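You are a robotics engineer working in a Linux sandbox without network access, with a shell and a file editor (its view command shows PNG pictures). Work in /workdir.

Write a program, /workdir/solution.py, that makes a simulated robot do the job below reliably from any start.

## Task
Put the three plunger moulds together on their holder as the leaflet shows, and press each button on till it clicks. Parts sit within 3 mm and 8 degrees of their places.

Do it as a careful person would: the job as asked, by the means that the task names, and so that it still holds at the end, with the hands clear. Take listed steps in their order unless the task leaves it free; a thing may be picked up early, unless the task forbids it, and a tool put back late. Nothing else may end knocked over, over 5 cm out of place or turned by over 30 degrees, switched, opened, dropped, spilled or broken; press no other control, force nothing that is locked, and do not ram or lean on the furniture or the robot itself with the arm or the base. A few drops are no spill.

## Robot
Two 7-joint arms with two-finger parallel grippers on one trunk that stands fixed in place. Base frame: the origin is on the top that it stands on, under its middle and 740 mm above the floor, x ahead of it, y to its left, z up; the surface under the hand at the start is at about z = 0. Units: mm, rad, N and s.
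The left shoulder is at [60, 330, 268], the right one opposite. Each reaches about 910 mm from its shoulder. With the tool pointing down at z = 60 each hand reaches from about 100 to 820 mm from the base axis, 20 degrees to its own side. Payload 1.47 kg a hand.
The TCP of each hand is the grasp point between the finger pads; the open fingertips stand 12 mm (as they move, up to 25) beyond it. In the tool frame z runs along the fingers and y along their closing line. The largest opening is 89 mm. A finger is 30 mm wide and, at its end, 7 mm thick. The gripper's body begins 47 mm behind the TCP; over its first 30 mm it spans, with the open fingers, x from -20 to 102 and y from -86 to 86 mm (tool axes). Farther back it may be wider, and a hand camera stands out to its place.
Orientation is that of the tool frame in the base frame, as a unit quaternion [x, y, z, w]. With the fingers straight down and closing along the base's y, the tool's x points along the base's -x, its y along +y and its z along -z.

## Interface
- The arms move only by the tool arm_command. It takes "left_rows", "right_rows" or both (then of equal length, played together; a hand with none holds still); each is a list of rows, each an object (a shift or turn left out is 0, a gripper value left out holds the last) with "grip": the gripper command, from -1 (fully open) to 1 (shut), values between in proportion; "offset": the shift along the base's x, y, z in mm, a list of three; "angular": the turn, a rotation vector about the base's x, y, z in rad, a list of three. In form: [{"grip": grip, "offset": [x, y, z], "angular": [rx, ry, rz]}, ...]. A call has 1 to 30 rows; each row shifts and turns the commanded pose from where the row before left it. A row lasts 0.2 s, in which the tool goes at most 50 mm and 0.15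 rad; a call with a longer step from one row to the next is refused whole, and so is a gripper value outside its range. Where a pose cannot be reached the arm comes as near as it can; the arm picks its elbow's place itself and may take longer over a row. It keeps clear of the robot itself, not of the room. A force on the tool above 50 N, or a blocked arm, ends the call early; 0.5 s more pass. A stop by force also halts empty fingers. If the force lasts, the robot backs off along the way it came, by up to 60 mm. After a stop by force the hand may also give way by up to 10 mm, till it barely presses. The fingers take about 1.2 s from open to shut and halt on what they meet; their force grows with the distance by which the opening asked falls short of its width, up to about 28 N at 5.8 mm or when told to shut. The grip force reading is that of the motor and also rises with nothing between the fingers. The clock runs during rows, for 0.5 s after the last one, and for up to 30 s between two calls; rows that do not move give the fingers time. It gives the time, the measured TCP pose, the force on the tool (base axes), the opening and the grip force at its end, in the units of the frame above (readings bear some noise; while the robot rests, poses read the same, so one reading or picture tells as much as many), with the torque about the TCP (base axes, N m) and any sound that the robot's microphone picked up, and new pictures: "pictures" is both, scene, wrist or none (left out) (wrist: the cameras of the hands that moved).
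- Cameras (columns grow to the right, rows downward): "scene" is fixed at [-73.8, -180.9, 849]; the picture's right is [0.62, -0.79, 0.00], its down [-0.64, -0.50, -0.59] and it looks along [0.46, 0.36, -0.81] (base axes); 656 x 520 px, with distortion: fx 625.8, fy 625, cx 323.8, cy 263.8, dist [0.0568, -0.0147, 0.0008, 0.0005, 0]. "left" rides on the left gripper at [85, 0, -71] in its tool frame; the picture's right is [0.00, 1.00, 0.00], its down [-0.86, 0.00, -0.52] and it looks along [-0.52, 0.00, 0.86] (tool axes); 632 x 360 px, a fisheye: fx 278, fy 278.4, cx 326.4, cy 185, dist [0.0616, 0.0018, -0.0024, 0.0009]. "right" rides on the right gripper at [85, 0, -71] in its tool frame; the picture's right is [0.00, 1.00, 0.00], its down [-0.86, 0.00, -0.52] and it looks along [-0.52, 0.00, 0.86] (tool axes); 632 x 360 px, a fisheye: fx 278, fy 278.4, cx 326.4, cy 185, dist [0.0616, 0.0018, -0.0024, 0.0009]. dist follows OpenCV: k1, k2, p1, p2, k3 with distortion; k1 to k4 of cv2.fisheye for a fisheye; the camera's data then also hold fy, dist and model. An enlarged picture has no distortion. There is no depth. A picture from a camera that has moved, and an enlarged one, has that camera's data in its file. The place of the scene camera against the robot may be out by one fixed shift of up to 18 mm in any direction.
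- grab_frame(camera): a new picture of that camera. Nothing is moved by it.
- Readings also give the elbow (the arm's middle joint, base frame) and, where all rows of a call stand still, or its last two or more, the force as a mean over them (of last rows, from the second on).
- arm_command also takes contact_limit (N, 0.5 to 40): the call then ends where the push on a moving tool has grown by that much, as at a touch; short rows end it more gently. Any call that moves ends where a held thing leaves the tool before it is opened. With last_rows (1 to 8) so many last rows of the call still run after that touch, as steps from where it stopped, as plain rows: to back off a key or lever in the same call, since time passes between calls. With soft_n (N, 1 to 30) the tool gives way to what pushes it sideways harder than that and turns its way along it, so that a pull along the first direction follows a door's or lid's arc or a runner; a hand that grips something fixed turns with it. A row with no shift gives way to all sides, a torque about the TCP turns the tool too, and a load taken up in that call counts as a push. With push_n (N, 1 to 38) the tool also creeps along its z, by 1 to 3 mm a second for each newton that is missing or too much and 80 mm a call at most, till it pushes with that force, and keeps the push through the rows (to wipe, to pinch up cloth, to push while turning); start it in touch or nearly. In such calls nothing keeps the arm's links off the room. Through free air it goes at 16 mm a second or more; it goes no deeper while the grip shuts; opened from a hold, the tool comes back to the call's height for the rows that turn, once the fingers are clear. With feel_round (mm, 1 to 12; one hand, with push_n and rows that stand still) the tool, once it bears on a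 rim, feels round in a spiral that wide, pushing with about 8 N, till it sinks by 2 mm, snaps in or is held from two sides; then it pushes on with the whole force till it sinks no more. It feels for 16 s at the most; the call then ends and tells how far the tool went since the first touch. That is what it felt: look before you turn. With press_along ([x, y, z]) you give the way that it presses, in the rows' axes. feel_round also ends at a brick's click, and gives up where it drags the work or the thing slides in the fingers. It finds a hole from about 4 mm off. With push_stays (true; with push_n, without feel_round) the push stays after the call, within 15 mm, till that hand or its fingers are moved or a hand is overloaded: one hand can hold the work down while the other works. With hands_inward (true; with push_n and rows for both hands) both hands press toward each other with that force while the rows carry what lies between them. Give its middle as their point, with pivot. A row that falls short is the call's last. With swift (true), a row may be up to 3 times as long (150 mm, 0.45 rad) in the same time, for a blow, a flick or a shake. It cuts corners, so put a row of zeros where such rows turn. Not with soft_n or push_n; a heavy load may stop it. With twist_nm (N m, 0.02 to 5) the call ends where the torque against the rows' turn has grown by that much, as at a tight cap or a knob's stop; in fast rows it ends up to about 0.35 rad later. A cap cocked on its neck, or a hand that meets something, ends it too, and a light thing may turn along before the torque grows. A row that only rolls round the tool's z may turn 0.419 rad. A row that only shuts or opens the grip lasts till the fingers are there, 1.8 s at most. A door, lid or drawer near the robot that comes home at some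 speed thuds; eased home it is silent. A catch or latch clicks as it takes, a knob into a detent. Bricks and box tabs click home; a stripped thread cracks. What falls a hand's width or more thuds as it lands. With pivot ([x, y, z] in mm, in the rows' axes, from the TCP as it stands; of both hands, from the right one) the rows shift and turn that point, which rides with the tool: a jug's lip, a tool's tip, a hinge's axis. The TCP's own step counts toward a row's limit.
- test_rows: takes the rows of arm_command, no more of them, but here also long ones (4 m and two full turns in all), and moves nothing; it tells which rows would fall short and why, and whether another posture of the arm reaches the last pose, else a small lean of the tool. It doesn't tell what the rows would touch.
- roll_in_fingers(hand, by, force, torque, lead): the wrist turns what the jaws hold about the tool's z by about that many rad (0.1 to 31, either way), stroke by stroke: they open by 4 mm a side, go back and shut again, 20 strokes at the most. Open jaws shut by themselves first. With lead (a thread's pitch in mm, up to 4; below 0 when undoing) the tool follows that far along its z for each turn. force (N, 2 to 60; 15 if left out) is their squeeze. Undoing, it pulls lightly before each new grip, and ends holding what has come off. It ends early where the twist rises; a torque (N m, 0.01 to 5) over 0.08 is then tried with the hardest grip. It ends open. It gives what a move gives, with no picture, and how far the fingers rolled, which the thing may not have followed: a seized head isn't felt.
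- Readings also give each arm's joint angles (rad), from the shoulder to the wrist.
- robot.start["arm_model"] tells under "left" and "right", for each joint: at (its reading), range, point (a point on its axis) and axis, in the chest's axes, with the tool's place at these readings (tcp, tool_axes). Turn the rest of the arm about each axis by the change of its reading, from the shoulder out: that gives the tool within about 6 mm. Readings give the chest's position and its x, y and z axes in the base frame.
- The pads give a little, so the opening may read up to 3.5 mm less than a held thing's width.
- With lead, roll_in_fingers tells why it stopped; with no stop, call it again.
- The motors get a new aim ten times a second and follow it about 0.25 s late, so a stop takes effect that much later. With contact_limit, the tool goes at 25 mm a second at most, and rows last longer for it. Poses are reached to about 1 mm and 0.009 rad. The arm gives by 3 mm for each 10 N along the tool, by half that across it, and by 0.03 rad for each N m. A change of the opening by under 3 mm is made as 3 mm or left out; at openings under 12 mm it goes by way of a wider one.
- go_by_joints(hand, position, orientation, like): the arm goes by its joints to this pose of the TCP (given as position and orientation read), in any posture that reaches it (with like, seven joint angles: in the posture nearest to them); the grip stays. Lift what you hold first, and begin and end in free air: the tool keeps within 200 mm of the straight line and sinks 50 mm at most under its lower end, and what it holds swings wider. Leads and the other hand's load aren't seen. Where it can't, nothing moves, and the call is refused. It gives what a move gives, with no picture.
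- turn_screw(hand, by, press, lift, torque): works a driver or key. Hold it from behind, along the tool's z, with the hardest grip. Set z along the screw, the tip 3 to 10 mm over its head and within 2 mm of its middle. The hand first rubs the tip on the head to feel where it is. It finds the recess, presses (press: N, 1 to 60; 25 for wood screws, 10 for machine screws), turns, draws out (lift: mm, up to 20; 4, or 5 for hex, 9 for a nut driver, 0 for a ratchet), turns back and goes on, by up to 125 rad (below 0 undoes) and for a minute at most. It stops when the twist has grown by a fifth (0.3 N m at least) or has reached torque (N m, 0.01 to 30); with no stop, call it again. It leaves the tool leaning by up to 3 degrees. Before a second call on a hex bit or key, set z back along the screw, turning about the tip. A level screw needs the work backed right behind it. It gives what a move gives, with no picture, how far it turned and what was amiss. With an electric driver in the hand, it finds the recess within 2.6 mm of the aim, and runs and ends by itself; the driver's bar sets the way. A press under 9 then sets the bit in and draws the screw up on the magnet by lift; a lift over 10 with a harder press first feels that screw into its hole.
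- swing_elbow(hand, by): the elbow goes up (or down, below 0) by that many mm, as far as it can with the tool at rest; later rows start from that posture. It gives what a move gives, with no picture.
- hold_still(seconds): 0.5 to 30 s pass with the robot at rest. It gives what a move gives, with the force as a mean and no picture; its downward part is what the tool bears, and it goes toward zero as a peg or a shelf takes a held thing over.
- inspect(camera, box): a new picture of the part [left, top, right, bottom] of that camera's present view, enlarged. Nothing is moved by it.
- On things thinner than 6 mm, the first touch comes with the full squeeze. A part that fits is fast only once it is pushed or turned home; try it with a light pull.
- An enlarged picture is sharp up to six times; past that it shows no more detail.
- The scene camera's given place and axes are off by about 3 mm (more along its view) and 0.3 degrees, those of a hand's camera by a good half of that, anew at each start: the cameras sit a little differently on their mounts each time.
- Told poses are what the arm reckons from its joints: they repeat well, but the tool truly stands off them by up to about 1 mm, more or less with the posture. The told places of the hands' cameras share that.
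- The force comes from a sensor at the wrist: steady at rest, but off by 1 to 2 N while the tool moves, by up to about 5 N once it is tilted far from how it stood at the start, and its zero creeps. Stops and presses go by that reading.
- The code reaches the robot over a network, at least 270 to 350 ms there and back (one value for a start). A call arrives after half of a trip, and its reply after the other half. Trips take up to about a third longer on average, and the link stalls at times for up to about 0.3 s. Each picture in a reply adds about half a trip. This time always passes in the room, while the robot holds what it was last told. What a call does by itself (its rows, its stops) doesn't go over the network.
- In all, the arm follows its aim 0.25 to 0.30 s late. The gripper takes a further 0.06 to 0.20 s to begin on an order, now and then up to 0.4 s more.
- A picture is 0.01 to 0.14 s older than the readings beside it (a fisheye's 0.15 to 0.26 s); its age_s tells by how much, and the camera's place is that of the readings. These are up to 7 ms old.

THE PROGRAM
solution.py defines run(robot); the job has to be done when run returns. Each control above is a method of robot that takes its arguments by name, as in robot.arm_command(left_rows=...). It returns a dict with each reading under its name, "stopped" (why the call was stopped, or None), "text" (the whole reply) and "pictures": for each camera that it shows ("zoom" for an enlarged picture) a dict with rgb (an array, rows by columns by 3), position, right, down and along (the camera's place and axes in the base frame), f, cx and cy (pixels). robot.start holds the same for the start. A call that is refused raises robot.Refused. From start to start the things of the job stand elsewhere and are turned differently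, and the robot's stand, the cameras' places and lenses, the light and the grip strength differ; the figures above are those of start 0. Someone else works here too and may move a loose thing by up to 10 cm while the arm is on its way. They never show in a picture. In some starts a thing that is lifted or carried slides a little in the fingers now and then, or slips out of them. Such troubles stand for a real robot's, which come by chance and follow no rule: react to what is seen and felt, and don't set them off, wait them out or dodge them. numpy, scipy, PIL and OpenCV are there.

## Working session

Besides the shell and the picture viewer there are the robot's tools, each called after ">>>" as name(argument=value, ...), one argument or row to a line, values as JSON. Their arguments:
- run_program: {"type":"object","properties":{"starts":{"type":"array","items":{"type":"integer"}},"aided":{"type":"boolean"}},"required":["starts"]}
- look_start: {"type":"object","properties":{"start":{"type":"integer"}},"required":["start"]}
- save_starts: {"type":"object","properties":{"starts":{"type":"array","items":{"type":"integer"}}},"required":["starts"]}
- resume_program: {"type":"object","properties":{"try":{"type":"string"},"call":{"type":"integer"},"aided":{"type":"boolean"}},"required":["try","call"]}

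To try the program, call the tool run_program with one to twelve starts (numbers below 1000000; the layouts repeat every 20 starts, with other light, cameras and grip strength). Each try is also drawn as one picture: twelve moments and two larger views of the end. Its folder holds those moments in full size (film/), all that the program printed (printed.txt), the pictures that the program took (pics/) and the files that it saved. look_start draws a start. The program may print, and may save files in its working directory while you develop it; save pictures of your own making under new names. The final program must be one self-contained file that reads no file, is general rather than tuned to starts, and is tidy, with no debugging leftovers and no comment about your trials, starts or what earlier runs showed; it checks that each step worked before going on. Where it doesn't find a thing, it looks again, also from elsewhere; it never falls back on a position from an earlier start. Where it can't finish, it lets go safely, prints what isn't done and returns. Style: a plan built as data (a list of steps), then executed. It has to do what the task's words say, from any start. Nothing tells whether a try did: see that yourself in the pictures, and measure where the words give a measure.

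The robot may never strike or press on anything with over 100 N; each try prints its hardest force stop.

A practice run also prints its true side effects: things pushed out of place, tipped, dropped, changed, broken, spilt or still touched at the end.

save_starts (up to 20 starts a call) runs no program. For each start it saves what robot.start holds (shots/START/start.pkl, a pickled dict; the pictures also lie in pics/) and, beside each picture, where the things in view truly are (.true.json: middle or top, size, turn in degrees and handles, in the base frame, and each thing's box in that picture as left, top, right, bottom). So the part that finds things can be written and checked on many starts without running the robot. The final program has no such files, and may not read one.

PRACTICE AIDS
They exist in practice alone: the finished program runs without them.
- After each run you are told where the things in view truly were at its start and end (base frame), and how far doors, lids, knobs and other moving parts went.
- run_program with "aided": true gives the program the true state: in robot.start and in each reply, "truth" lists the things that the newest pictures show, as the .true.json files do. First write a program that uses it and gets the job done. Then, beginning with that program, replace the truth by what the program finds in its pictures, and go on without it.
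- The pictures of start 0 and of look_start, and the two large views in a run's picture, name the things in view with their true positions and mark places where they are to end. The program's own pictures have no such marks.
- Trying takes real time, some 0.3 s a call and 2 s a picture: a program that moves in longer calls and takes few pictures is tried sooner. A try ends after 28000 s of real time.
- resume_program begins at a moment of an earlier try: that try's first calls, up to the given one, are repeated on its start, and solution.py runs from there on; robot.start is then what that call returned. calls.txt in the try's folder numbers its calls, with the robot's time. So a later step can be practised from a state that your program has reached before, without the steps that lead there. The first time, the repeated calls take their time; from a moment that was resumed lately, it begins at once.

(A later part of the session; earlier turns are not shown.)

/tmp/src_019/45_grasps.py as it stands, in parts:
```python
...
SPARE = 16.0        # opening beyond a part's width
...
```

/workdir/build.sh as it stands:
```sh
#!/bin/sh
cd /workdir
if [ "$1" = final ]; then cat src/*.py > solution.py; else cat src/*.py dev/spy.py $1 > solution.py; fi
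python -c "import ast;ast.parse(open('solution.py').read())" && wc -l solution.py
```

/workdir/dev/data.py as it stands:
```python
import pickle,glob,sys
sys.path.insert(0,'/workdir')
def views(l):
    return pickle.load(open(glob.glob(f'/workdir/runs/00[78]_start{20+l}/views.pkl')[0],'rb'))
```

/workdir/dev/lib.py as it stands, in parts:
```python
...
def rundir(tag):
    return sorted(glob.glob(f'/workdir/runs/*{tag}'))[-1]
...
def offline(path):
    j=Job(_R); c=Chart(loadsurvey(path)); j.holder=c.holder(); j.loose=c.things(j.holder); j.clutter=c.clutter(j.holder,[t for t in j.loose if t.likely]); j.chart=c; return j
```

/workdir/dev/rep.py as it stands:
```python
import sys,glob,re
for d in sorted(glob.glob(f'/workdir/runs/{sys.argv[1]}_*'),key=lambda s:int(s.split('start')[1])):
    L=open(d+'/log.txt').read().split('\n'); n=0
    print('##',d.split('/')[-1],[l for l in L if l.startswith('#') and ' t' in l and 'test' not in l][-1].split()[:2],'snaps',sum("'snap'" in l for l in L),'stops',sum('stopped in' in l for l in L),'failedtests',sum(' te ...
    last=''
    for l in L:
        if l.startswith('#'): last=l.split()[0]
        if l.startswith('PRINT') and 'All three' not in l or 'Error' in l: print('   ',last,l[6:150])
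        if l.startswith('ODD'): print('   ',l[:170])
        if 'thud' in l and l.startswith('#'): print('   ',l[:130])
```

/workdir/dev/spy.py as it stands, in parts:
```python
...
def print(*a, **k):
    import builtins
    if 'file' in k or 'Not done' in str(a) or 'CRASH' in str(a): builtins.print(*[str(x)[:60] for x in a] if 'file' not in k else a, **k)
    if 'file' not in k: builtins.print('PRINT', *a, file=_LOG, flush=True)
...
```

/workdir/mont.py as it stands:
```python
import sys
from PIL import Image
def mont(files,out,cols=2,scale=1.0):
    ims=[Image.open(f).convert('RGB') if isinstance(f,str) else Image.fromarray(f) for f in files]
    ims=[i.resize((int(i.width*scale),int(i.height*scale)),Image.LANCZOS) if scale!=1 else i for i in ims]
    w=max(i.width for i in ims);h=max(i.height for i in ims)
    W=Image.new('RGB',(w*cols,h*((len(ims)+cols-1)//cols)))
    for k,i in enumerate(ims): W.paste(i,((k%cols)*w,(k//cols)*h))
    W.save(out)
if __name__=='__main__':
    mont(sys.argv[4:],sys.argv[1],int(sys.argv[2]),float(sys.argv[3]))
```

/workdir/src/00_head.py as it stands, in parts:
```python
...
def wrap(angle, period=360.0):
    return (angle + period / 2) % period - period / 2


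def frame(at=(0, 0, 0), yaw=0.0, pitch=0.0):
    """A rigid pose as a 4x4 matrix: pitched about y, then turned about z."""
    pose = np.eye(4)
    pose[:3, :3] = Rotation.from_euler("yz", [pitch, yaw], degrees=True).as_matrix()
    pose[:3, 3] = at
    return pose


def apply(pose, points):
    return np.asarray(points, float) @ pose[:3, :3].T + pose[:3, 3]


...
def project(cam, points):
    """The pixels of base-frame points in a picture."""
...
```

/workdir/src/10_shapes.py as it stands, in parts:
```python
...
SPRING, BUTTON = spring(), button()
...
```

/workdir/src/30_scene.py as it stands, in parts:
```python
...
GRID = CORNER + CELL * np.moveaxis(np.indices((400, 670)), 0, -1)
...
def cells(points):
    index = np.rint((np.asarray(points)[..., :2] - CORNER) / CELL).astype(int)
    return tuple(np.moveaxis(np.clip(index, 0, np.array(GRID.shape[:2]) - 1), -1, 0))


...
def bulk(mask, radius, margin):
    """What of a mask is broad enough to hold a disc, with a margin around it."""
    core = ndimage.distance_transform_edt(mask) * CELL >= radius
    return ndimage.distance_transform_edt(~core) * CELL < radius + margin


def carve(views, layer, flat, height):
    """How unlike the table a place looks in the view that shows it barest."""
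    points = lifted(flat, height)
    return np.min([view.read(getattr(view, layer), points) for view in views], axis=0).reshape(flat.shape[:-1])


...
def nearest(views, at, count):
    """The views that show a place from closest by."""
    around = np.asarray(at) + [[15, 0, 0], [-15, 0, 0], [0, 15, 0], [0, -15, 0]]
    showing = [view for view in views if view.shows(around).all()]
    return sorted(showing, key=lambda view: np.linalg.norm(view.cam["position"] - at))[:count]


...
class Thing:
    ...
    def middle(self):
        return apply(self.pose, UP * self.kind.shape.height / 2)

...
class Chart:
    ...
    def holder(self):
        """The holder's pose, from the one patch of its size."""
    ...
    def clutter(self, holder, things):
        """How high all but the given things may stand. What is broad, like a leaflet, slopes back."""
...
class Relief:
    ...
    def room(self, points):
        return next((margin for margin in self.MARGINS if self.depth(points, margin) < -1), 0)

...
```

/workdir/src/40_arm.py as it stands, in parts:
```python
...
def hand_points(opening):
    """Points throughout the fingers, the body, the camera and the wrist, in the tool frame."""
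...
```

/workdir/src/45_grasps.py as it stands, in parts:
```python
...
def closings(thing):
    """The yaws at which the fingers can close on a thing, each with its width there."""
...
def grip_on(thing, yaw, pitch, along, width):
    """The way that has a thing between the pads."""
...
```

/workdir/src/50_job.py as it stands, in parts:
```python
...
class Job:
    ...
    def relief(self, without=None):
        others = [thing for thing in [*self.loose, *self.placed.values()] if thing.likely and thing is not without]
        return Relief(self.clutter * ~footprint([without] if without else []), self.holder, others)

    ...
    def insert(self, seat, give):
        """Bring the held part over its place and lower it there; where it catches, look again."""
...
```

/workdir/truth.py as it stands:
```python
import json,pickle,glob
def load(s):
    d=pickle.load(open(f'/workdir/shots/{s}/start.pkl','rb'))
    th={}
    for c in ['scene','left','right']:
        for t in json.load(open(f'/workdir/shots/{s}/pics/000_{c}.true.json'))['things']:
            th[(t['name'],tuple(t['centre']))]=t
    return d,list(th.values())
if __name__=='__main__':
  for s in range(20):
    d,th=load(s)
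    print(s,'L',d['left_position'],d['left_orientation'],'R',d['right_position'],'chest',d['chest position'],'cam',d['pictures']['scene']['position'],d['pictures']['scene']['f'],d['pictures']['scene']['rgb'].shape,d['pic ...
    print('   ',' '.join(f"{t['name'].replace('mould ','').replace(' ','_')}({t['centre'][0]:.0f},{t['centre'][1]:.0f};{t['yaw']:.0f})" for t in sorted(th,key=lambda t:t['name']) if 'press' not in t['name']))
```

```bash
cd /workdir; ./build.sh; python dev/smoke.py; python dev/smoke.py 0.08 1 | tail -3; cd dev; time python s20.py
```

```text
1345 solution.py
calls 150
calls 339
100 round cup [208.   -86.    15.03] 0.23261223206161538
6
left 19 [(np.float64(0.9), -146, 0), (np.float64(0.6), -146, 0), (np.float64(1.4), -146, 0), (np.float64(0.7), -146, 15), (np.float64(0.8), -146, 30), (np.float64(1.0), -146, 45), (np.float64(0.5), -146, -15), (np.float64(0.5), -146, -25)] 57
right 18 [(np.float64(0.8), -146, 0), (np.float64(0.4), -146, 0), (np.float64(1.3), -146, 0), (np.float64(5.7), -146, 15), (np.float64(11.1), -146, 30), (np.float64(0.4), -146, -15), (np.float64(0.4), -146, -25), (np.float64(4.0), -56, 30)] 54
93 spring [414.    90.     9.98] 0.5953264023815323
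6
left 12 [(np.float64(3.5), -48, 15), (np.float64(3.7), -48, 30), (np.float64(4.3), -48, 45), (np.float64(1.5), -318, 15), (np.float64(1.6), -318, 30), (np.float64(3.0), -228, 0), (np.float64(1.5), -228, 0), (np.float64(1.0), -228, 15)] 36
right 12 [(np.float64(0.6), -48, 15), (np.float64(0.6), -48, 30), (np.float64(1.2), -48, 45), (np.float64(4.1), 42, 15), (np.float64(4.4), 42, 30), (np.float64(3.1), -228, 0), (np.float64(1.6), -228, 0), (np.float64(1.1), -228, 15)] 36
96 spring [352.   170.     9.98] 0.10317419272088199
6
left 1 [(np.float64(7.0), -90, 0)] 1
right 1 [(np.float64(6.6), -90, 0)] 1
94 button [514.87 189.64   7.45] 0.7063826910048766
6
left 1 [(np.float64(6.8), -360, 0)] 1
right 1 [(np.float64(4.1), 0, 0)] 1
91 round cup [17.71 91.13 16.07] 0.47737108165504016
6
left 1 [(np.float64(8.8), -135, 0)] 1
right 4 [(np.float64(3.7), -135, 0), (np.float64(8.7), 30, 30), (np.float64(10.2), 30, 45), (np.float64(7.7), 45, 45)] 4
real	0m16.206s
user	0m25.218s
sys	0m0.295s
```

View /workdir/pics/a.png

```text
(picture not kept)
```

```bash
cd /workdir; ./build.sh; tail -5 solution.py; grep -c SABOTAGE solution.py
```

```text
1345 solution.py
    if 'file' not in k: builtins.print('PRINT', *a, file=_LOG, flush=True)
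_run0 = run
def run(robot):
    try: _run0(_Spy(robot))
    except Exception as e: LOG(traceback.format_exc()); print('CRASH', repr(e))
0
```

>>> run_program(
  starts=[85,101,104,107,108,105,110,113,116,119],
  aided=true,
)

```text
start 85: the program ran to its end; ended at 447 s after 267 calls; force stops 0; side effects: none; picture: runs/020_start85/film.png
truly, at the start (base frame, mm): round stamp middle [421.0, 129.0, 32.0], turned -99.0 degrees; round mould cup middle [250.0, 107.0, 15.0], turned 65.0 degrees; mould spring middle [425.0, -63.0, 10.0], turned -88.0 degrees; square stamp middle [400.0, 233.0, 32.0], turned -65.0 degrees; square mould cup middle [147.0, 79.0, 15.0], turned 58.0 degrees; mould spring middle [473.0, 147.0, 10.0], turned -103.0 degrees; hexagon stamp middle [180.0, 266.0, 32.0], turned 146.0 degrees; hexagon mould cup middle [218.0, -95.0, 15.0], turned -56.0 degrees; mould spring middle [320.0, 296.0, 10.0], turned 120.0 degrees; mould button middle [394.0, -142.0, 8.0], turned -94.0 degrees; mould button middle [407.0, -17.0, 8.0], turned -30.0 degrees; mould button middle [271.0, -9.0, 8.0], turned -108.0 degrees; leaflet middle [615.0, 36.0, 133.0], turned -90.0 degrees; press die middle [343.0, -290.0, 4.0], turned -90.0 degrees; press barrel middle [433.0, -340.0, 44.0], turned -90.0 degrees; press die middle [258.0, -290.0, 4.0], turned -90.0 degrees
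truly, at the end (base frame, mm): round stamp middle [343.0, 116.0, 42.0], turned -92.0 degrees; round mould cup middle [343.0, 116.0, 30.0], turned 58.0 degrees; mould spring middle [343.0, 115.0, 55.0], turned -87.0 degrees; square stamp middle [343.0, 40.0, 42.0], turned -90.0 degrees; square mould cup middle [343.0, 39.0, 30.0], turned 0.0 degrees; mould spring middle [342.0, -34.0, 55.0], turned -85.0 degrees; hexagon stamp middle [343.0, -35.0, 42.0], turned 150.0 degrees; hexagon mould cup middle [342.0, -35.0, 30.0], turned -29.0 degrees; mould spring middle [343.0, 39.0, 55.0], turned 115.0 degrees; mould button middle [343.0, 40.0, 74.0], turned -95.0 degrees; mould button middle [343.0, 116.0, 74.0], turned -22.0 degrees; mould button middle [343.0, -35.0, 74.0], turned -71.0 degrees; leaflet middle [622.0, -490.0, 133.0], turned -90.0 degrees; press piston middle [338.0, -605.0, 35.0], turned -90.0 degrees; press barrel middle [433.0, -340.0, 44.0], turned -90.0 degrees; press die middle [343.0, -365.0, 4.0], turned -90.0 degrees

start 101: the program ran to its end; ended at 527 s after 309 calls; force stops 0; side effects: none; picture: runs/020_start101/film.png
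truly, at the start (base frame, mm): round stamp middle [411.0, 297.0, 32.0], turned 0.0 degrees; round mould cup middle [75.0, 56.0, 15.0], turned 10.0 degrees; mould spring middle [436.0, 16.0, 10.0], turned -1.0 degrees; square stamp middle [96.0, 228.0, 32.0], turned 161.0 degrees; square mould cup middle [158.0, 133.0, 15.0], turned -52.0 degrees; mould spring middle [446.0, -122.0, 10.0], turned -154.0 degrees; hexagon stamp middle [435.0, 226.0, 32.0], turned -96.0 degrees; hexagon mould cup middle [496.0, -55.0, 15.0], turned -25.0 degrees; mould spring middle [205.0, 74.0, 10.0], turned -149.0 degrees; mould button middle [419.0, 393.0, 8.0], turned -31.0 degrees; mould button middle [404.0, 112.0, 8.0], turned -91.0 degrees; mould button middle [241.0, 124.0, 8.0], turned 70.0 degrees; leaflet middle [603.0, 211.0, 133.0], turned -91.0 degrees; press die middle [343.0, -190.0, 4.0], turned -90.0 degrees; press barrel middle [433.0, -240.0, 44.0], turned -90.0 degrees; press die middle [258.0, -190.0, 4.0], turned -90.0 degrees
truly, at the end (base frame, mm): round stamp middle [343.0, 217.0, 42.0], turned 8.0 degrees; round mould cup middle [343.0, 216.0, 30.0], turned 22.0 degrees; mould spring middle [344.0, 64.0, 55.0], turned -4.0 degrees; square stamp middle [344.0, 140.0, 42.0], turned -180.0 degrees; square mould cup middle [344.0, 139.0, 30.0], turned 0.0 degrees; mould spring middle [343.0, 217.0, 55.0], turned -146.0 degrees; hexagon stamp middle [344.0, 64.0, 42.0], turned -90.0 degrees; hexagon mould cup middle [344.0, 63.0, 30.0], turned -30.0 degrees; mould spring middle [344.0, 140.0, 55.0], turned -146.0 degrees; mould button middle [343.0, 217.0, 74.0], turned -38.0 degrees; mould button middle [344.0, 140.0, 74.0], turned -79.0 degrees; mould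 button middle [344.0, 64.0, 74.0], turned 73.0 degrees; leaflet middle [622.0, -390.0, 133.0], turned -90.0 degrees; press piston middle [338.0, -505.0, 35.0], turned -90.0 degrees; press barrel middle [433.0, -240.0, 44.0], turned -90.0 degrees; press die middle [343.0, -265.0, 4.0], turned -90.0 degrees

start 104: the program ran to its end; ended at 436 s after 274 calls; force stops 0; side effects: none; picture: runs/020_start104/film.png
truly, at the start (base frame, mm): round stamp middle [172.0, 42.0, 32.0], turned -52.0 degrees; round mould cup middle [356.0, -129.0, 15.0], turned 115.0 degrees; mould spring middle [423.0, 75.0, 10.0], turned 176.0 degrees; square stamp middle [295.0, 259.0, 32.0], turned -96.0 degrees; square mould cup middle [153.0, -200.0, 15.0], turned 72.0 degrees; mould spring middle [146.0, 104.0, 10.0], turned -9.0 degrees; hexagon stamp middle [109.0, 46.0, 32.0], turned 117.0 degrees; hexagon mould cup middle [215.0, 158.0, 15.0], turned -153.0 degrees; mould spring middle [144.0, -25.0, 10.0], turned 44.0 degrees; mould button middle [434.0, 116.0, 8.0], turned 128.0 degrees; mould button middle [374.0, 22.0, 8.0], turned -141.0 degrees; mould button middle [155.0, -123.0, 8.0], turned -157.0 degrees; leaflet middle [572.0, 40.0, 133.0], turned -90.0 degrees; press barrel middle [383.0, -340.0, 44.0], turned -90.0 degrees
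truly, at the end (base frame, mm): round stamp middle [293.0, 116.0, 42.0], turned -51.0 degrees; round mould cup middle [294.0, 115.0, 30.0], turned 118.0 degrees; mould spring middle [294.0, -36.0, 55.0], turned 172.0 degrees; square stamp middle [294.0, 40.0, 42.0], turned -90.0 degrees; square mould cup middle [294.0, 40.0, 30.0], turned 0.0 degrees; mould spring middle [294.0, 40.0, 55.0], turned -17.0 degrees; hexagon stamp middle [293.0, -35.0, 42.0], turned 90.0 degrees; hexagon mould cup middle [293.0, -36.0, 30.0], turned -90.0 degrees; mould spring middle [294.0, 116.0, 55.0], turned 43.0 degrees; mould button middle [294.0, 40.0, 74.0], turned 151.0 degrees; mould button middle [293.0, 116.0, 74.0], turned -139.0 degrees; mould button middle [293.0, -35.0, 74.0], turned -155.0 degrees; leaflet middle [572.0, -490.0, 133.0], turned -90.0 degrees; press piston middle [288.0, -605.0, 35.0], turned -90.0 degrees; press barrel middle [383.0, -340.0, 44.0], turned -90.0 degrees; press die middle [293.0, -365.0, 4.0], turned -90.0 degrees

start 107: the program ran to its end; ended at 485 s after 323 calls; force stops 0; side effects: none; picture: runs/020_start107/film.png
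truly, at the start (base frame, mm): round stamp middle [328.0, 253.0, 32.0], turned -12.0 degrees; round mould cup middle [262.0, 138.0, 15.0], turned -135.0 degrees; mould spring middle [270.0, 194.0, 10.0], turned 164.0 degrees; square stamp middle [417.0, 94.0, 32.0], turned -7.0 degrees; square mould cup middle [244.0, -142.0, 15.0], turned -76.0 degrees; mould spring middle [199.0, 245.0, 10.0], turned -49.0 degrees; hexagon stamp middle [246.0, 18.0, 32.0], turned -100.0 degrees; hexagon mould cup middle [435.0, -9.0, 15.0], turned -150.0 degrees; mould spring middle [430.0, 324.0, 10.0], turned 33.0 degrees; mould button middle [397.0, -276.0, 8.0], turned -43.0 degrees; mould button middle [177.0, 151.0, 8.0], turned 26.0 degrees; mould button middle [93.0, -149.0, 8.0], turned 12.0 degrees; leaflet middle [618.0, -44.0, 133.0], turned -90.0 degrees; press barrel middle [433.0, -340.0, 44.0], turned -90.0 degrees; press die middle [343.0, -290.0, 4.0], turned -90.0 degrees; press die middle [258.0, -290.0, 4.0], turned -90.0 degrees
truly, at the end (base frame, mm): round stamp middle [343.0, 115.0, 42.0], turned -4.0 degrees; round mould cup middle [343.0, 115.0, 30.0], turned -127.0 degrees; mould spring middle [343.0, -36.0, 55.0], turned -155.0 degrees; square stamp middle [343.0, 40.0, 42.0], turned 0.0 degrees; square mould cup middle [344.0, 40.0, 30.0], turned -90.0 degrees; mould spring middle [344.0, 40.0, 55.0], turned -4.0 degrees; hexagon stamp middle [343.0, -36.0, 42.0], turned -90.0 degrees; hexagon mould cup middle [343.0, -36.0, 30.0], turned -150.0 degrees; mould spring middle [344.0, 115.0, 55.0], turned 38.0 degrees; mould button middle [343.0, 115.0, 74.0], turned 40.0 degrees; mould button middle [343.0, 40.0, 74.0], turned 26.0 degrees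; mould button middle [343.0, -36.0, 74.0], turned 20.0 degrees; leaflet middle [622.0, -490.0, 133.0], turned -90.0 degrees; press piston middle [338.0, -605.0, 35.0], turned -90.0 degrees; press barrel middle [433.0, -340.0, 44.0], turned -90.0 degrees; press die middle [343.0, -365.0, 4.0], turned -90.0 degrees

start 108: the program ran to its end; ended at 513 s after 353 calls; force stops 0; side effects: none; picture: runs/020_start108/film.png
truly, at the start (base frame, mm): round stamp middle [456.0, 304.0, 32.0], turned -97.0 degrees; round mould cup middle [281.0, 165.0, 15.0], turned -76.0 degrees; mould spring middle [339.0, 540.0, 10.0], turned 147.0 degrees; square stamp middle [145.0, 573.0, 32.0], turned 66.0 degrees; square mould cup middle [118.0, 196.0, 15.0], turned 108.0 degrees; mould spring middle [293.0, 488.0, 10.0], turned 160.0 degrees; hexagon stamp middle [457.0, 416.0, 32.0], turned -149.0 degrees; hexagon mould cup middle [200.0, 469.0, 15.0], turned -66.0 degrees; mould spring middle [201.0, 384.0, 10.0], turned 24.0 degrees; mould button middle [472.0, 194.0, 8.0], turned -110.0 degrees; mould button middle [228.0, 227.0, 8.0], turned -10.0 degrees; mould button middle [156.0, 105.0, 8.0], turned -139.0 degrees; press barrel middle [433.0, -40.0, 44.0], turned -90.0 degrees; press die middle [343.0, 10.0, 4.0], turned -90.0 degrees; press die middle [343.0, -65.0, 4.0], turned -90.0 degrees; leaflet middle [622.0, -190.0, 133.0], turned -90.0 degrees
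truly, at the end (base frame, mm): round stamp middle [343.0, 416.0, 42.0], turned -95.0 degrees; round mould cup middle [344.0, 416.0, 30.0], turned -58.0 degrees; mould spring middle [344.0, 264.0, 55.0], turned 152.0 degrees; square stamp middle [343.0, 341.0, 42.0], turned 90.0 degrees; square mould cup middle [344.0, 341.0, 30.0], turned -180.0 degrees; mould spring middle [344.0, 416.0, 55.0], turned 146.0 degrees; hexagon stamp middle [343.0, 264.0, 42.0], turned -151.0 degrees; hexagon mould cup middle [344.0, 264.0, 30.0], turned -150.0 degrees; mould spring middle [344.0, 341.0, 55.0], turned -64.0 degrees; mould button middle [343.0, 341.0, 74.0], turned -48.0 degrees; mould button middle [343.0, 416.0, 74.0], turned -8.0 degrees; mould button middle [343.0, 264.0, 74.0], turned -138.0 degrees; leaflet middle [622.0, -190.0, 133.0], turned -90.0 degrees; press piston middle [338.0, -305.0, 35.0], turned -90.0 degrees; press barrel middle [433.0, -40.0, 44.0], turned -90.0 degrees; leaflet middle [613.0, 370.0, 133.0], turned -89.0 degrees

start 105: the program ran to its end; ended at 454 s after 282 calls; force stops 0; side effects: none; picture: runs/020_start105/film.png
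truly, at the start (base frame, mm): round stamp middle [421.0, 129.0, 32.0], turned -99.0 degrees; round mould cup middle [250.0, 107.0, 15.0], turned 65.0 degrees; mould spring middle [425.0, -63.0, 10.0], turned -88.0 degrees; square stamp middle [400.0, 233.0, 32.0], turned -66.0 degrees; square mould cup middle [147.0, 79.0, 15.0], turned 58.0 degrees; mould spring middle [473.0, 147.0, 10.0], turned -103.0 degrees; hexagon stamp middle [180.0, 266.0, 32.0], turned 146.0 degrees; hexagon mould cup middle [218.0, -95.0, 15.0], turned -56.0 degrees; mould spring middle [320.0, 296.0, 10.0], turned 120.0 degrees; mould button middle [394.0, -142.0, 8.0], turned -94.0 degrees; mould button middle [407.0, -17.0, 8.0], turned -30.0 degrees; mould button middle [271.0, -9.0, 8.0], turned -108.0 degrees; leaflet middle [615.0, 35.0, 133.0], turned -90.0 degrees; press die middle [343.0, -290.0, 4.0], turned -90.0 degrees; press barrel middle [433.0, -340.0, 44.0], turned -90.0 degrees; press die middle [258.0, -290.0, 4.0], turned -90.0 degrees
truly, at the end (base frame, mm): round stamp middle [343.0, 115.0, 42.0], turned -92.0 degrees; round mould cup middle [342.0, 115.0, 30.0], turned 55.0 degrees; mould spring middle [342.0, 115.0, 55.0], turned -75.0 degrees; square stamp middle [343.0, 40.0, 42.0], turned -90.0 degrees; square mould cup middle [342.0, 39.0, 30.0], turned 0.0 degrees; mould spring middle [342.0, 40.0, 55.0], turned -98.0 degrees; hexagon stamp middle [343.0, -36.0, 42.0], turned 149.0 degrees; hexagon mould cup middle [342.0, -37.0, 30.0], turned -30.0 degrees; mould spring middle [342.0, -36.0, 55.0], turned 116.0 degrees; mould button middle [343.0, 40.0, 74.0], turned -94.0 degrees; mould button middle [343.0, 115.0, 74.0], turned -22.0 degrees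; mould button middle [343.0, -36.0, 74.0], turned -72.0 degrees; leaflet middle [622.0, -490.0, 133.0], turned -90.0 degrees; press piston middle [338.0, -605.0, 35.0], turned -90.0 degrees; press barrel middle [433.0, -340.0, 44.0], turned -90.0 degrees; press die middle [343.0, -365.0, 4.0], turned -90.0 degrees

start 110: the program ran to its end; ended at 745 s after 427 calls; force stops 0; side effects: none; picture: runs/020_start110/film.png
truly, at the start (base frame, mm): round stamp middle [407.0, 106.0, 32.0], turned -62.0 degrees; round mould cup middle [407.0, -223.0, 15.0], turned -36.0 degrees; mould spring middle [479.0, 295.0, 10.0], turned -93.0 degrees; square stamp middle [263.0, -88.0, 32.0], turned 28.0 degrees; square mould cup middle [237.0, -3.0, 15.0], turned 19.0 degrees; mould spring middle [382.0, 248.0, 10.0], turned -122.0 degrees; hexagon stamp middle [358.0, 304.0, 32.0], turned 24.0 degrees; hexagon mould cup middle [419.0, -56.0, 15.0], turned 114.0 degrees; mould spring middle [228.0, -202.0, 10.0], turned 41.0 degrees; mould button middle [157.0, -35.0, 8.0], turned -80.0 degrees; mould button middle [160.0, 163.0, 8.0], turned -69.0 degrees; mould button middle [434.0, 185.0, 8.0], turned -175.0 degrees; leaflet middle [622.0, 40.0, 133.0], turned -90.0 degrees; press barrel middle [433.0, -340.0, 44.0], turned -90.0 degrees; press die middle [343.0, -290.0, 4.0], turned -90.0 degrees; press die middle [258.0, -290.0, 4.0], turned -90.0 degrees
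truly, at the end (base frame, mm): round stamp middle [343.0, 115.0, 42.0], turned -56.0 degrees; round mould cup middle [342.0, 115.0, 30.0], turned -57.0 degrees; mould spring middle [573.0, 273.0, 10.0], turned -101.0 degrees; square stamp middle [342.0, 39.0, 42.0], turned 0.0 degrees; square mould cup middle [342.0, 39.0, 30.0], turned 0.0 degrees; mould spring middle [341.0, 39.0, 55.0], turned -125.0 degrees; hexagon stamp middle [343.0, -37.0, 42.0], turned 30.0 degrees; hexagon mould cup middle [342.0, -37.0, 30.0], turned 90.0 degrees; mould spring middle [343.0, 114.0, 55.0], turned 38.0 degrees; mould button middle [157.0, -35.0, 8.0], turned -80.0 degrees; mould button middle [160.0, 163.0, 8.0], turned -69.0 degrees; mould button middle [434.0, 185.0, 8.0], turned -175.0 degrees; leaflet middle [622.0, -490.0, 133.0], turned -90.0 degrees; press piston middle [338.0, -605.0, 35.0], turned -90.0 degrees; press barrel middle [433.0, -340.0, 44.0], turned -90.0 degrees; press die middle [343.0, -365.0, 4.0], turned -90.0 degrees
Not done: put a spring on the hexagon mould; put a button on

start 113: the program ran to its end; ended at 448 s after 285 calls; force stops 0; side effects: none; picture: runs/020_start113/film.png
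truly, at the start (base frame, mm): round stamp middle [335.0, 254.0, 32.0], turned 155.0 degrees; round mould cup middle [170.0, 48.0, 15.0], turned 64.0 degrees; mould spring middle [131.0, 251.0, 10.0], turned 175.0 degrees; square stamp middle [414.0, 30.0, 32.0], turned 61.0 degrees; square mould cup middle [400.0, -204.0, 15.0], turned 99.0 degrees; mould spring middle [306.0, 316.0, 10.0], turned -80.0 degrees; hexagon stamp middle [187.0, 124.0, 32.0], turned -38.0 degrees; hexagon mould cup middle [268.0, 82.0, 15.0], turned -85.0 degrees; mould spring middle [395.0, 208.0, 10.0], turned -60.0 degrees; mould button middle [242.0, 8.0, 8.0], turned -21.0 degrees; mould button middle [255.0, 138.0, 8.0], turned 2.0 degrees; mould button middle [222.0, -57.0, 8.0], turned 35.0 degrees; leaflet middle [584.0, 113.0, 133.0], turned -88.0 degrees; press die middle [343.0, -290.0, 4.0], turned -90.0 degrees; press barrel middle [433.0, -340.0, 44.0], turned -90.0 degrees; press die middle [258.0, -290.0, 4.0], turned -90.0 degrees
truly, at the end (base frame, mm): round stamp middle [343.0, 116.0, 42.0], turned 162.0 degrees; round mould cup middle [344.0, 116.0, 30.0], turned 59.0 degrees; mould spring middle [343.0, -37.0, 55.0], turned -168.0 degrees; square stamp middle [344.0, 39.0, 42.0], turned 90.0 degrees; square mould cup middle [344.0, 39.0, 30.0], turned 90.0 degrees; mould spring middle [344.0, 40.0, 55.0], turned -102.0 degrees; hexagon stamp middle [343.0, -36.0, 42.0], turned -31.0 degrees; hexagon mould cup middle [343.0, -36.0, 30.0], turned -29.0 degrees; mould spring middle [344.0, 116.0, 55.0], turned -65.0 degrees; mould button middle [343.0, -36.0, 74.0], turned -30.0 degrees; mould button middle [343.0, 116.0, 74.0], turned 10.0 degrees; mould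 button middle [344.0, 39.0, 74.0], turned 34.0 degrees; leaflet middle [622.0, -490.0, 133.0], turned -90.0 degrees; press piston middle [338.0, -605.0, 35.0], turned -90.0 degrees; press barrel middle [433.0, -340.0, 44.0], turned -90.0 degrees; press die middle [343.0, -365.0, 4.0], turned -90.0 degrees

start 116: the program ran to its end; ended at 434 s after 261 calls; force stops 0; side effects: none; picture: runs/020_start116/film.png
truly, at the start (base frame, mm): round stamp middle [425.0, 48.0, 32.0], turned 103.0 degrees; round mould cup middle [258.0, 24.0, 15.0], turned 32.0 degrees; mould spring middle [429.0, 118.0, 10.0], turned -149.0 degrees; square stamp middle [454.0, 173.0, 32.0], turned -3.0 degrees; square mould cup middle [134.0, 6.0, 15.0], turned 137.0 degrees; mould spring middle [290.0, 191.0, 10.0], turned 167.0 degrees; hexagon stamp middle [142.0, 124.0, 32.0], turned 98.0 degrees; hexagon mould cup middle [425.0, -38.0, 15.0], turned 77.0 degrees; mould spring middle [354.0, 234.0, 10.0], turned -120.0 degrees; mould button middle [315.0, 255.0, 8.0], turned 1.0 degrees; mould button middle [176.0, -126.0, 8.0], turned -65.0 degrees; mould button middle [308.0, -111.0, 8.0], turned 155.0 degrees; leaflet middle [622.0, 40.0, 133.0], turned -90.0 degrees; press die middle [343.0, -290.0, 4.0], turned -90.0 degrees; press barrel middle [433.0, -340.0, 44.0], turned -90.0 degrees; press die middle [258.0, -290.0, 4.0], turned -90.0 degrees
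truly, at the end (base frame, mm): round stamp middle [343.0, 115.0, 42.0], turned 110.0 degrees; round mould cup middle [343.0, 115.0, 30.0], turned 26.0 degrees; mould spring middle [342.0, -37.0, 55.0], turned -142.0 degrees; square stamp middle [342.0, 40.0, 42.0], turned 0.0 degrees; square mould cup middle [343.0, 39.0, 30.0], turned 90.0 degrees; mould spring middle [342.0, 39.0, 55.0], turned 167.0 degrees; hexagon stamp middle [343.0, -36.0, 42.0], turned 89.0 degrees; hexagon mould cup middle [343.0, -37.0, 30.0], turned 29.0 degrees; mould spring middle [343.0, 116.0, 55.0], turned -171.0 degrees; mould button middle [343.0, 115.0, 74.0], turned 9.0 degrees; mould button middle [343.0, -36.0, 74.0], turned -73.0 degrees; mould button middle [342.0, 40.0, 74.0], turned 155.0 degrees; leaflet middle [622.0, -490.0, 133.0], turned -90.0 degrees; press piston middle [338.0, -605.0, 35.0], turned -90.0 degrees; press barrel middle [433.0, -340.0, 44.0], turned -90.0 degrees; press die middle [343.0, -365.0, 4.0], turned -90.0 degrees

start 119: the program ran to its end; ended at 505 s after 298 calls; force stops 0; side effects: none; picture: runs/020_start119/film.png
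truly, at the start (base frame, mm): round stamp middle [455.0, 77.0, 32.0], turned -152.0 degrees; round mould cup middle [445.0, 170.0, 15.0], turned -155.0 degrees; mould spring middle [477.0, 22.0, 10.0], turned -148.0 degrees; square stamp middle [108.0, 159.0, 32.0], turned 118.0 degrees; square mould cup middle [217.0, 18.0, 15.0], turned 71.0 degrees; mould spring middle [318.0, 256.0, 10.0], turned 32.0 degrees; hexagon stamp middle [376.0, 249.0, 32.0], turned 31.0 degrees; hexagon mould cup middle [183.0, -151.0, 15.0], turned 95.0 degrees; mould spring middle [423.0, -8.0, 10.0], turned 82.0 degrees; mould button middle [209.0, 112.0, 8.0], turned -115.0 degrees; mould button middle [434.0, 264.0, 8.0], turned -149.0 degrees; mould button middle [365.0, 377.0, 8.0], turned 172.0 degrees; leaflet middle [622.0, 90.0, 133.0], turned -90.0 degrees; press barrel middle [433.0, -290.0, 44.0], turned -90.0 degrees; press die middle [343.0, -240.0, 4.0], turned -90.0 degrees; press die middle [258.0, -240.0, 4.0], turned -90.0 degrees
truly, at the end (base frame, mm): round stamp middle [344.0, 166.0, 42.0], turned -150.0 degrees; round mould cup middle [344.0, 166.0, 30.0], turned -79.0 degrees; mould spring middle [343.0, 13.0, 55.0], turned -130.0 degrees; square stamp middle [342.0, 90.0, 42.0], turned 90.0 degrees; square mould cup middle [343.0, 91.0, 30.0], turned 90.0 degrees; mould spring middle [344.0, 166.0, 55.0], turned 33.0 degrees; hexagon stamp middle [343.0, 14.0, 42.0], turned 31.0 degrees; hexagon mould cup middle [343.0, 14.0, 30.0], turned 30.0 degrees; mould spring middle [343.0, 91.0, 55.0], turned 86.0 degrees; mould button middle [343.0, 14.0, 74.0], turned -118.0 degrees; mould button middle [344.0, 166.0, 74.0], turned -149.0 degrees; mould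 button middle [342.0, 90.0, 74.0], turned 177.0 degrees; leaflet middle [622.0, -440.0, 133.0], turned -90.0 degrees; press piston middle [338.0, -555.0, 35.0], turned -90.0 degrees; press barrel middle [433.0, -290.0, 44.0], turned -90.0 degrees; press die middle [343.0, -315.0, 4.0], turned -90.0 degrees
```

```bash
cd /workdir; python dev/rep.py 020 | cut -c1-170; grep "^SURVEY" runs/020_start110/log.txt | cut -c1-330; cd dev; cat > s28.py <<'E'
from lib import *
run,n,x,y=sys.argv[1],sys.argv[2],float(sys.argv[3]),float(sys.argv[4])
j=offline(f'{rundir(run)}/survey{n}.pkl'); c=j.chart; ims=[]
for v in nearest(c.views,[x,y,10],3):
    u=project(v.cam,[x,y,10])[0].astype(int); im=np.pad(v.cam['rgb'],((50,50),(50,50),(0,0)))[u[1]:u[1]+100,u[0]:u[0]+100]; ims.append(cv2.resize(im,(400,400),interpolation=2))
i,k=cells([x,y,0]); cut=lambda m:cv2.resize(cv2.applyColorMap(np.clip(m[max(i-50,0):i+50,k-50:k+50][::-1,::-1],0,255).astype(np.uint8),cv2.COLORMAP_TURBO)[...,::-1],(400,400),interpolation=0)
ims+=[cut(np.minimum(carve(c.views,'busy',GRID,8.),1.6)*150),cut(c.covered*120+c.veiled*60+60*(bulk(c.covered,10,4)|bulk(c.veiled,16,4))),cut(j.clutter*2)]
print([(t.kind.name,t.middle.round(),round(t.score,2)) for t in j.loose if np.linalg.norm(t.middle[:2]-[x,y])<30])
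mont(ims,'/workdir/pics/a.png',3,.9)
E
python s28.py 020_start110 4 573 273
```

```text
## 020_start85 ['#267', 't446'] snaps 3 stops 3 failedtests 0 surveys 1
## 020_start101 ['#309', 't527'] snaps 3 stops 2 failedtests 6 surveys 2
    #98 To put the round cup over its stamp: the round cup has moved.
## 020_start104 ['#274', 't436'] snaps 3 stops 0 failedtests 8 surveys 1
## 020_start105 ['#282', 't454'] snaps 3 stops 0 failedtests 17 surveys 1
## 020_start107 ['#323', 't485'] snaps 3 stops 1 failedtests 50 surveys 1
## 020_start108 ['#353', 't512'] snaps 3 stops 3 failedtests 76 surveys 1
## 020_start110 ['#427', 't745'] snaps 0 stops 1 failedtests 0 surveys 10
    #146 To put a spring on the round mould: the spring has moved.
    #210 To put a spring on the hexagon mould: there is no clear way to take the spring.
    #235 To put a spring on the hexagon mould: there is no clear way to take the spring.
    #260 To put a spring on the hexagon mould: there is no clear way to take the spring.
    #289 To put a spring on the hexagon mould: there is no spring where one was seen.
    #315 To put a spring on the hexagon mould: there is no clear way to take the spring.
    #340 To put a spring on the hexagon mould: there is no clear way to take the spring.
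    #370 To put a spring on the hexagon mould: there is no spring where one was seen.
    #399 To put a spring on the hexagon mould: there is no clear way to take the spring.
    #427 Not done: put a spring on the hexagon mould; put a button on the round mould; press the round mould's button till it clicks; put a button on the
## 020_start113 ['#285', 't448'] snaps 3 stops 1 failedtests 9 surveys 1
## 020_start116 ['#261', 't433'] snaps 3 stops 1 failedtests 0 surveys 1
## 020_start119 ['#298', 't505'] snaps 3 stops 1 failedtests 0 surveys 2
    #90 To put the round cup over its stamp: the round cup has moved.
SURVEY [342.6  40.5  -0.8  90.1   0. ] square cup(237,-2;0)0.48 round cup(407,-222;0)0.50 hexagon cup(418,-55;0)0.54 square stamp(261,-87;0)0.48 hexagon stamp(357,304;0)0.46 round stamp(406,107;0)0.53 button(433,185;0)0.83 button(155,-33;0)0.72 button(158,163;0)0.79 spring(228,-202;0)0.78 spring(480,292;0)0.79 spring(380,248;0)0
SURVEY [342.6  40.5  -0.8  90.1   0. ] button(433,185;0)0.84 button(156,-34;0)0.72 button(158,163;0)0.71 spring(576,274;0)0.59 spring(232,-202;0)0.63 spring(382,248;0)0.59
SURVEY [342.6  40.5  -0.8  90.1   0. ] button(433,185;0)0.82 button(158,163;0)0.76 button(156,-33;0)0.74
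SURVEY [342.6  40.5  -0.8  90.1   0. ] button(433,185;0)0.84 button(156,-34;0)0.73 button(158,163;0)0.74 spring(574,272;0)0.62
SURVEY [342.6  40.5  -0.8  90.1   0. ] button(433,185;0)0.83 button(156,-34;0)0.71 button(158,163;0)0.72 spring(576,274;0)0.65
SURVEY [342.6  40.5  -0.8  90.1   0. ] button(433,185;0)0.80 button(156,-34;0)0.75 button(159,163;0)0.73
SURVEY [342.6  40.5  -0.8  90.1   0. ] button(433,185;0)0.86 button(156,-34;0)0.73 button(159,163;0)0.75 spring(576,272;0)0.62
SURVEY [342.6  40.5  -0.8  90.1   0. ] button(433,185;0)0.83 button(159,163;0)0.72 button(156,-34;0)0.72 spring(576,274;0)0.57
SURVEY [342.6  40.5  -0.8  90.1   0. ] button(433,185;0)0.81 button(156,-34;0)0.73 button(158,163;0)0.76 spring(574,272;0)0.45
SURVEY [342.6  40.5  -0.8  90.1   0. ] button(433,185;0)0.83 button(156,-34;0)0.72 button(158,163;0)0.73 spring(574,272;0)0.52
[('square stamp', array([576., 272.,  32.]), 0.09), ('spring', array([574., 272.,  10.]), np.float64(0.42))]
```

View /workdir/pics/a.png

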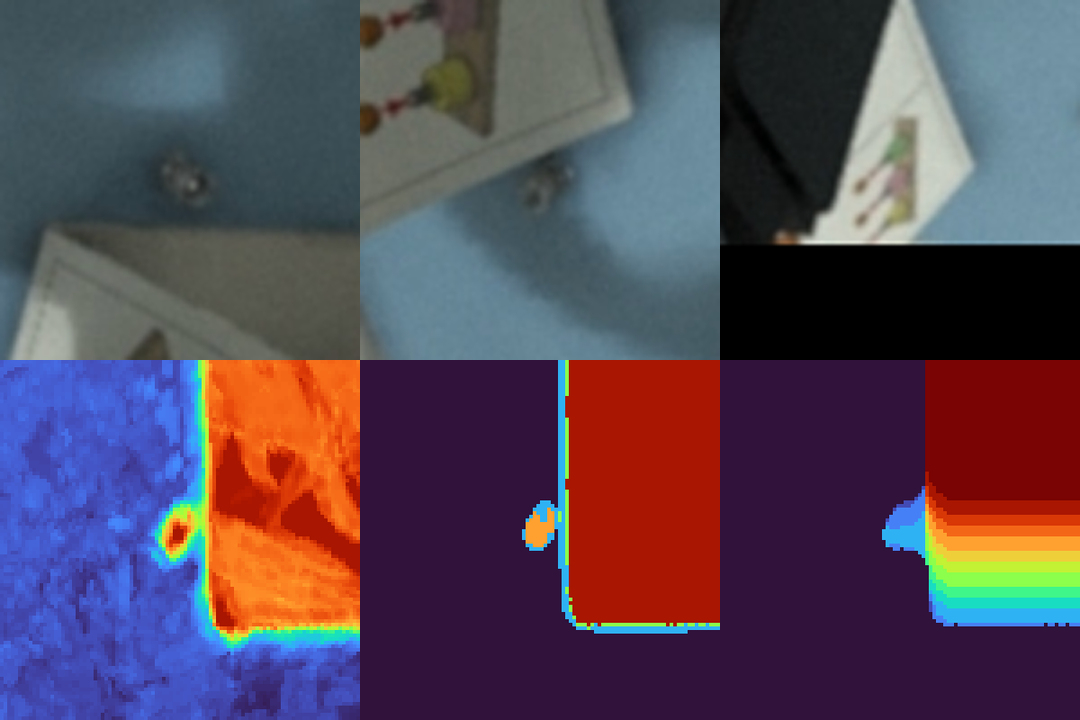

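```bash
cd /workdir/dev; cat > s29.py <<'E'
from lib import *
for n in (4,5,6):
    j=offline(f'/workdir/runs/020_start110/survey{n}.pkl')
    t=min([t for t in j.loose if t.kind is SPRING],key=lambda t:np.linalg.norm(t.middle[:2]-[573,273])); t.sure=True; t.pose=frame([573,273,0])
    rel=j.relief(without=t); out=[]
    for yaw,w in closings(t):
        for pitch in (-35,-25,-15,0,15,30,45,60):
            for along in (-15,-11,-6,0,6,11):
                way=grip_on(t,yaw,pitch,along,w); r=rel.room(apply(way.pose,hand_points(w+SPARE)))
                if r: out.append((int(wrap(yaw)),pitch,along,r))
    print(n,out)
    i,k=cells(t.middle); print(j.clutter[i-8:i+25:4,k-12:k+3].astype(int))
E
python s29.py; python - <<'E'
import sys; sys.path.insert(0,'/workdir')
from truth import load
print([t for t in load(10)[1] if 'leaf' in t['name']])
E
```

```text
4 []
[[ 60  60  60  50   0   0   0   0   0   0   0   0   0   0   0]
 [ 80  80  70  60  50  30  30   0   0   0   0   0   0   0   0]
 [ 90  90  80  70  60  30  30  30  30  30  30  30  30  30  30]
 [100 100  90  90  70  30  30  30  20  20  20  20  20  20  20]
 [110 110 110 100  90  20  20  20  20  20  20  20  20  10   0]
 [120 120 120 120 110  20  10   0   0   0   0   0   0   0   0]
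 [140 130 130 130 120   0   0   0   0   0   0   0   0   0   0]
 [150 150 140 140 130   0   0   0   0   0   0   0   0   0   0]
 [160 160 150 150 140   0   0   0   0   0   0   0   0   0   0]]
5 [(-90, 0, -15, 2)]
[[ 60  60  50  20   0   0   0   0   0   0   0   0   0   0   0]
 [ 80  70  70  20   0   0   0   0   0   0   0   0   0   0   0]
 [ 90  90  80  20   0   0   0   0   0   0   0   0   0   0   0]
 [100 100  90  30   0   0   0   0   0   0   0   0   0   0   0]
 [110 110 100  50   0   0   0   0   0   0   0   0   0   0   0]
 [120 120 120 110   0   0   0   0   0   0   0   0   0   0   0]
 [140 130 130 120   0   0   0   0   0   0   0   0   0   0   0]
 [150 150 140 130   0   0   0   0   0   0   0   0   0   0   0]
 [160 160 150 150  30   0   0   0   0   0   0   0   0   0   0]]
6 [(-90, -15, 0, 4), (-90, 0, -15, 2), (-75, 0, -15, 4), (-75, 0, -11, 2), (-60, 0, -15, 2)]
[[ 60  60  50   0   0   0   0   0   0   0   0   0   0   0   0]
 [ 70  70  60   0   0   0   0   0   0   0   0   0   0   0   0]
 [ 90  80  80   0   0   0   0   0   0   0   0   0   0   0   0]
 [100  90  90   0   0   0   0   0   0   0   0   0   0   0   0]
 [110 100 100   0   0   0   0   0   0   0   0   0   0   0   0]
 [120 120 110   0   0   0   0   0   0   0   0   0   0   0   0]
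 [130 130 120   0   0   0   0   0   0   0   0   0   0   0   0]
 [150 140 140   0   0   0   0   0   0   0   0   0   0   0   0]
 [160 150 150   0   0   0   0   0   0   0   0   0   0   0   0]]
[{'name': 'leaflet', 'centre': [622.0, 40.0, 133.0], 'size': [420.0, 193.0, 265.0], 'yaw': -90.0, 'tilt': 0, 'foot_top_z': [0.0, 265.0], 'box': [236, 188, 564, 373]}]
```

```bash
cd /workdir/dev; cat > s30.py <<'E'
from lib import *
ims=[]
for run,n in (('020_start110',4),('020_start110',5),('020_start110',6),('020_start108',2),('020_start104',2),('020_start101',3)):
    j=offline(f'/workdir/runs/{run}/survey{n}.pkl'); m=j.relief().wide[2]
    im=cv2.applyColorMap(np.clip(m*1.5,0,255).astype(np.uint8),cv2.COLORMAP_TURBO)[...,::-1].copy()
    i,k=cells(j.holder[:3,3]); cv2.circle(im,(int(k),int(i)),165,(255,255,255),1); cv2.circle(im,(int(k),int(i)),215,(255,255,255),1)
    ims.append(im[::-1,::-1].copy())
mont(ims,'/workdir/pics/a.png',3,.85)
E
python s30.py
```

```text
(no output)
```

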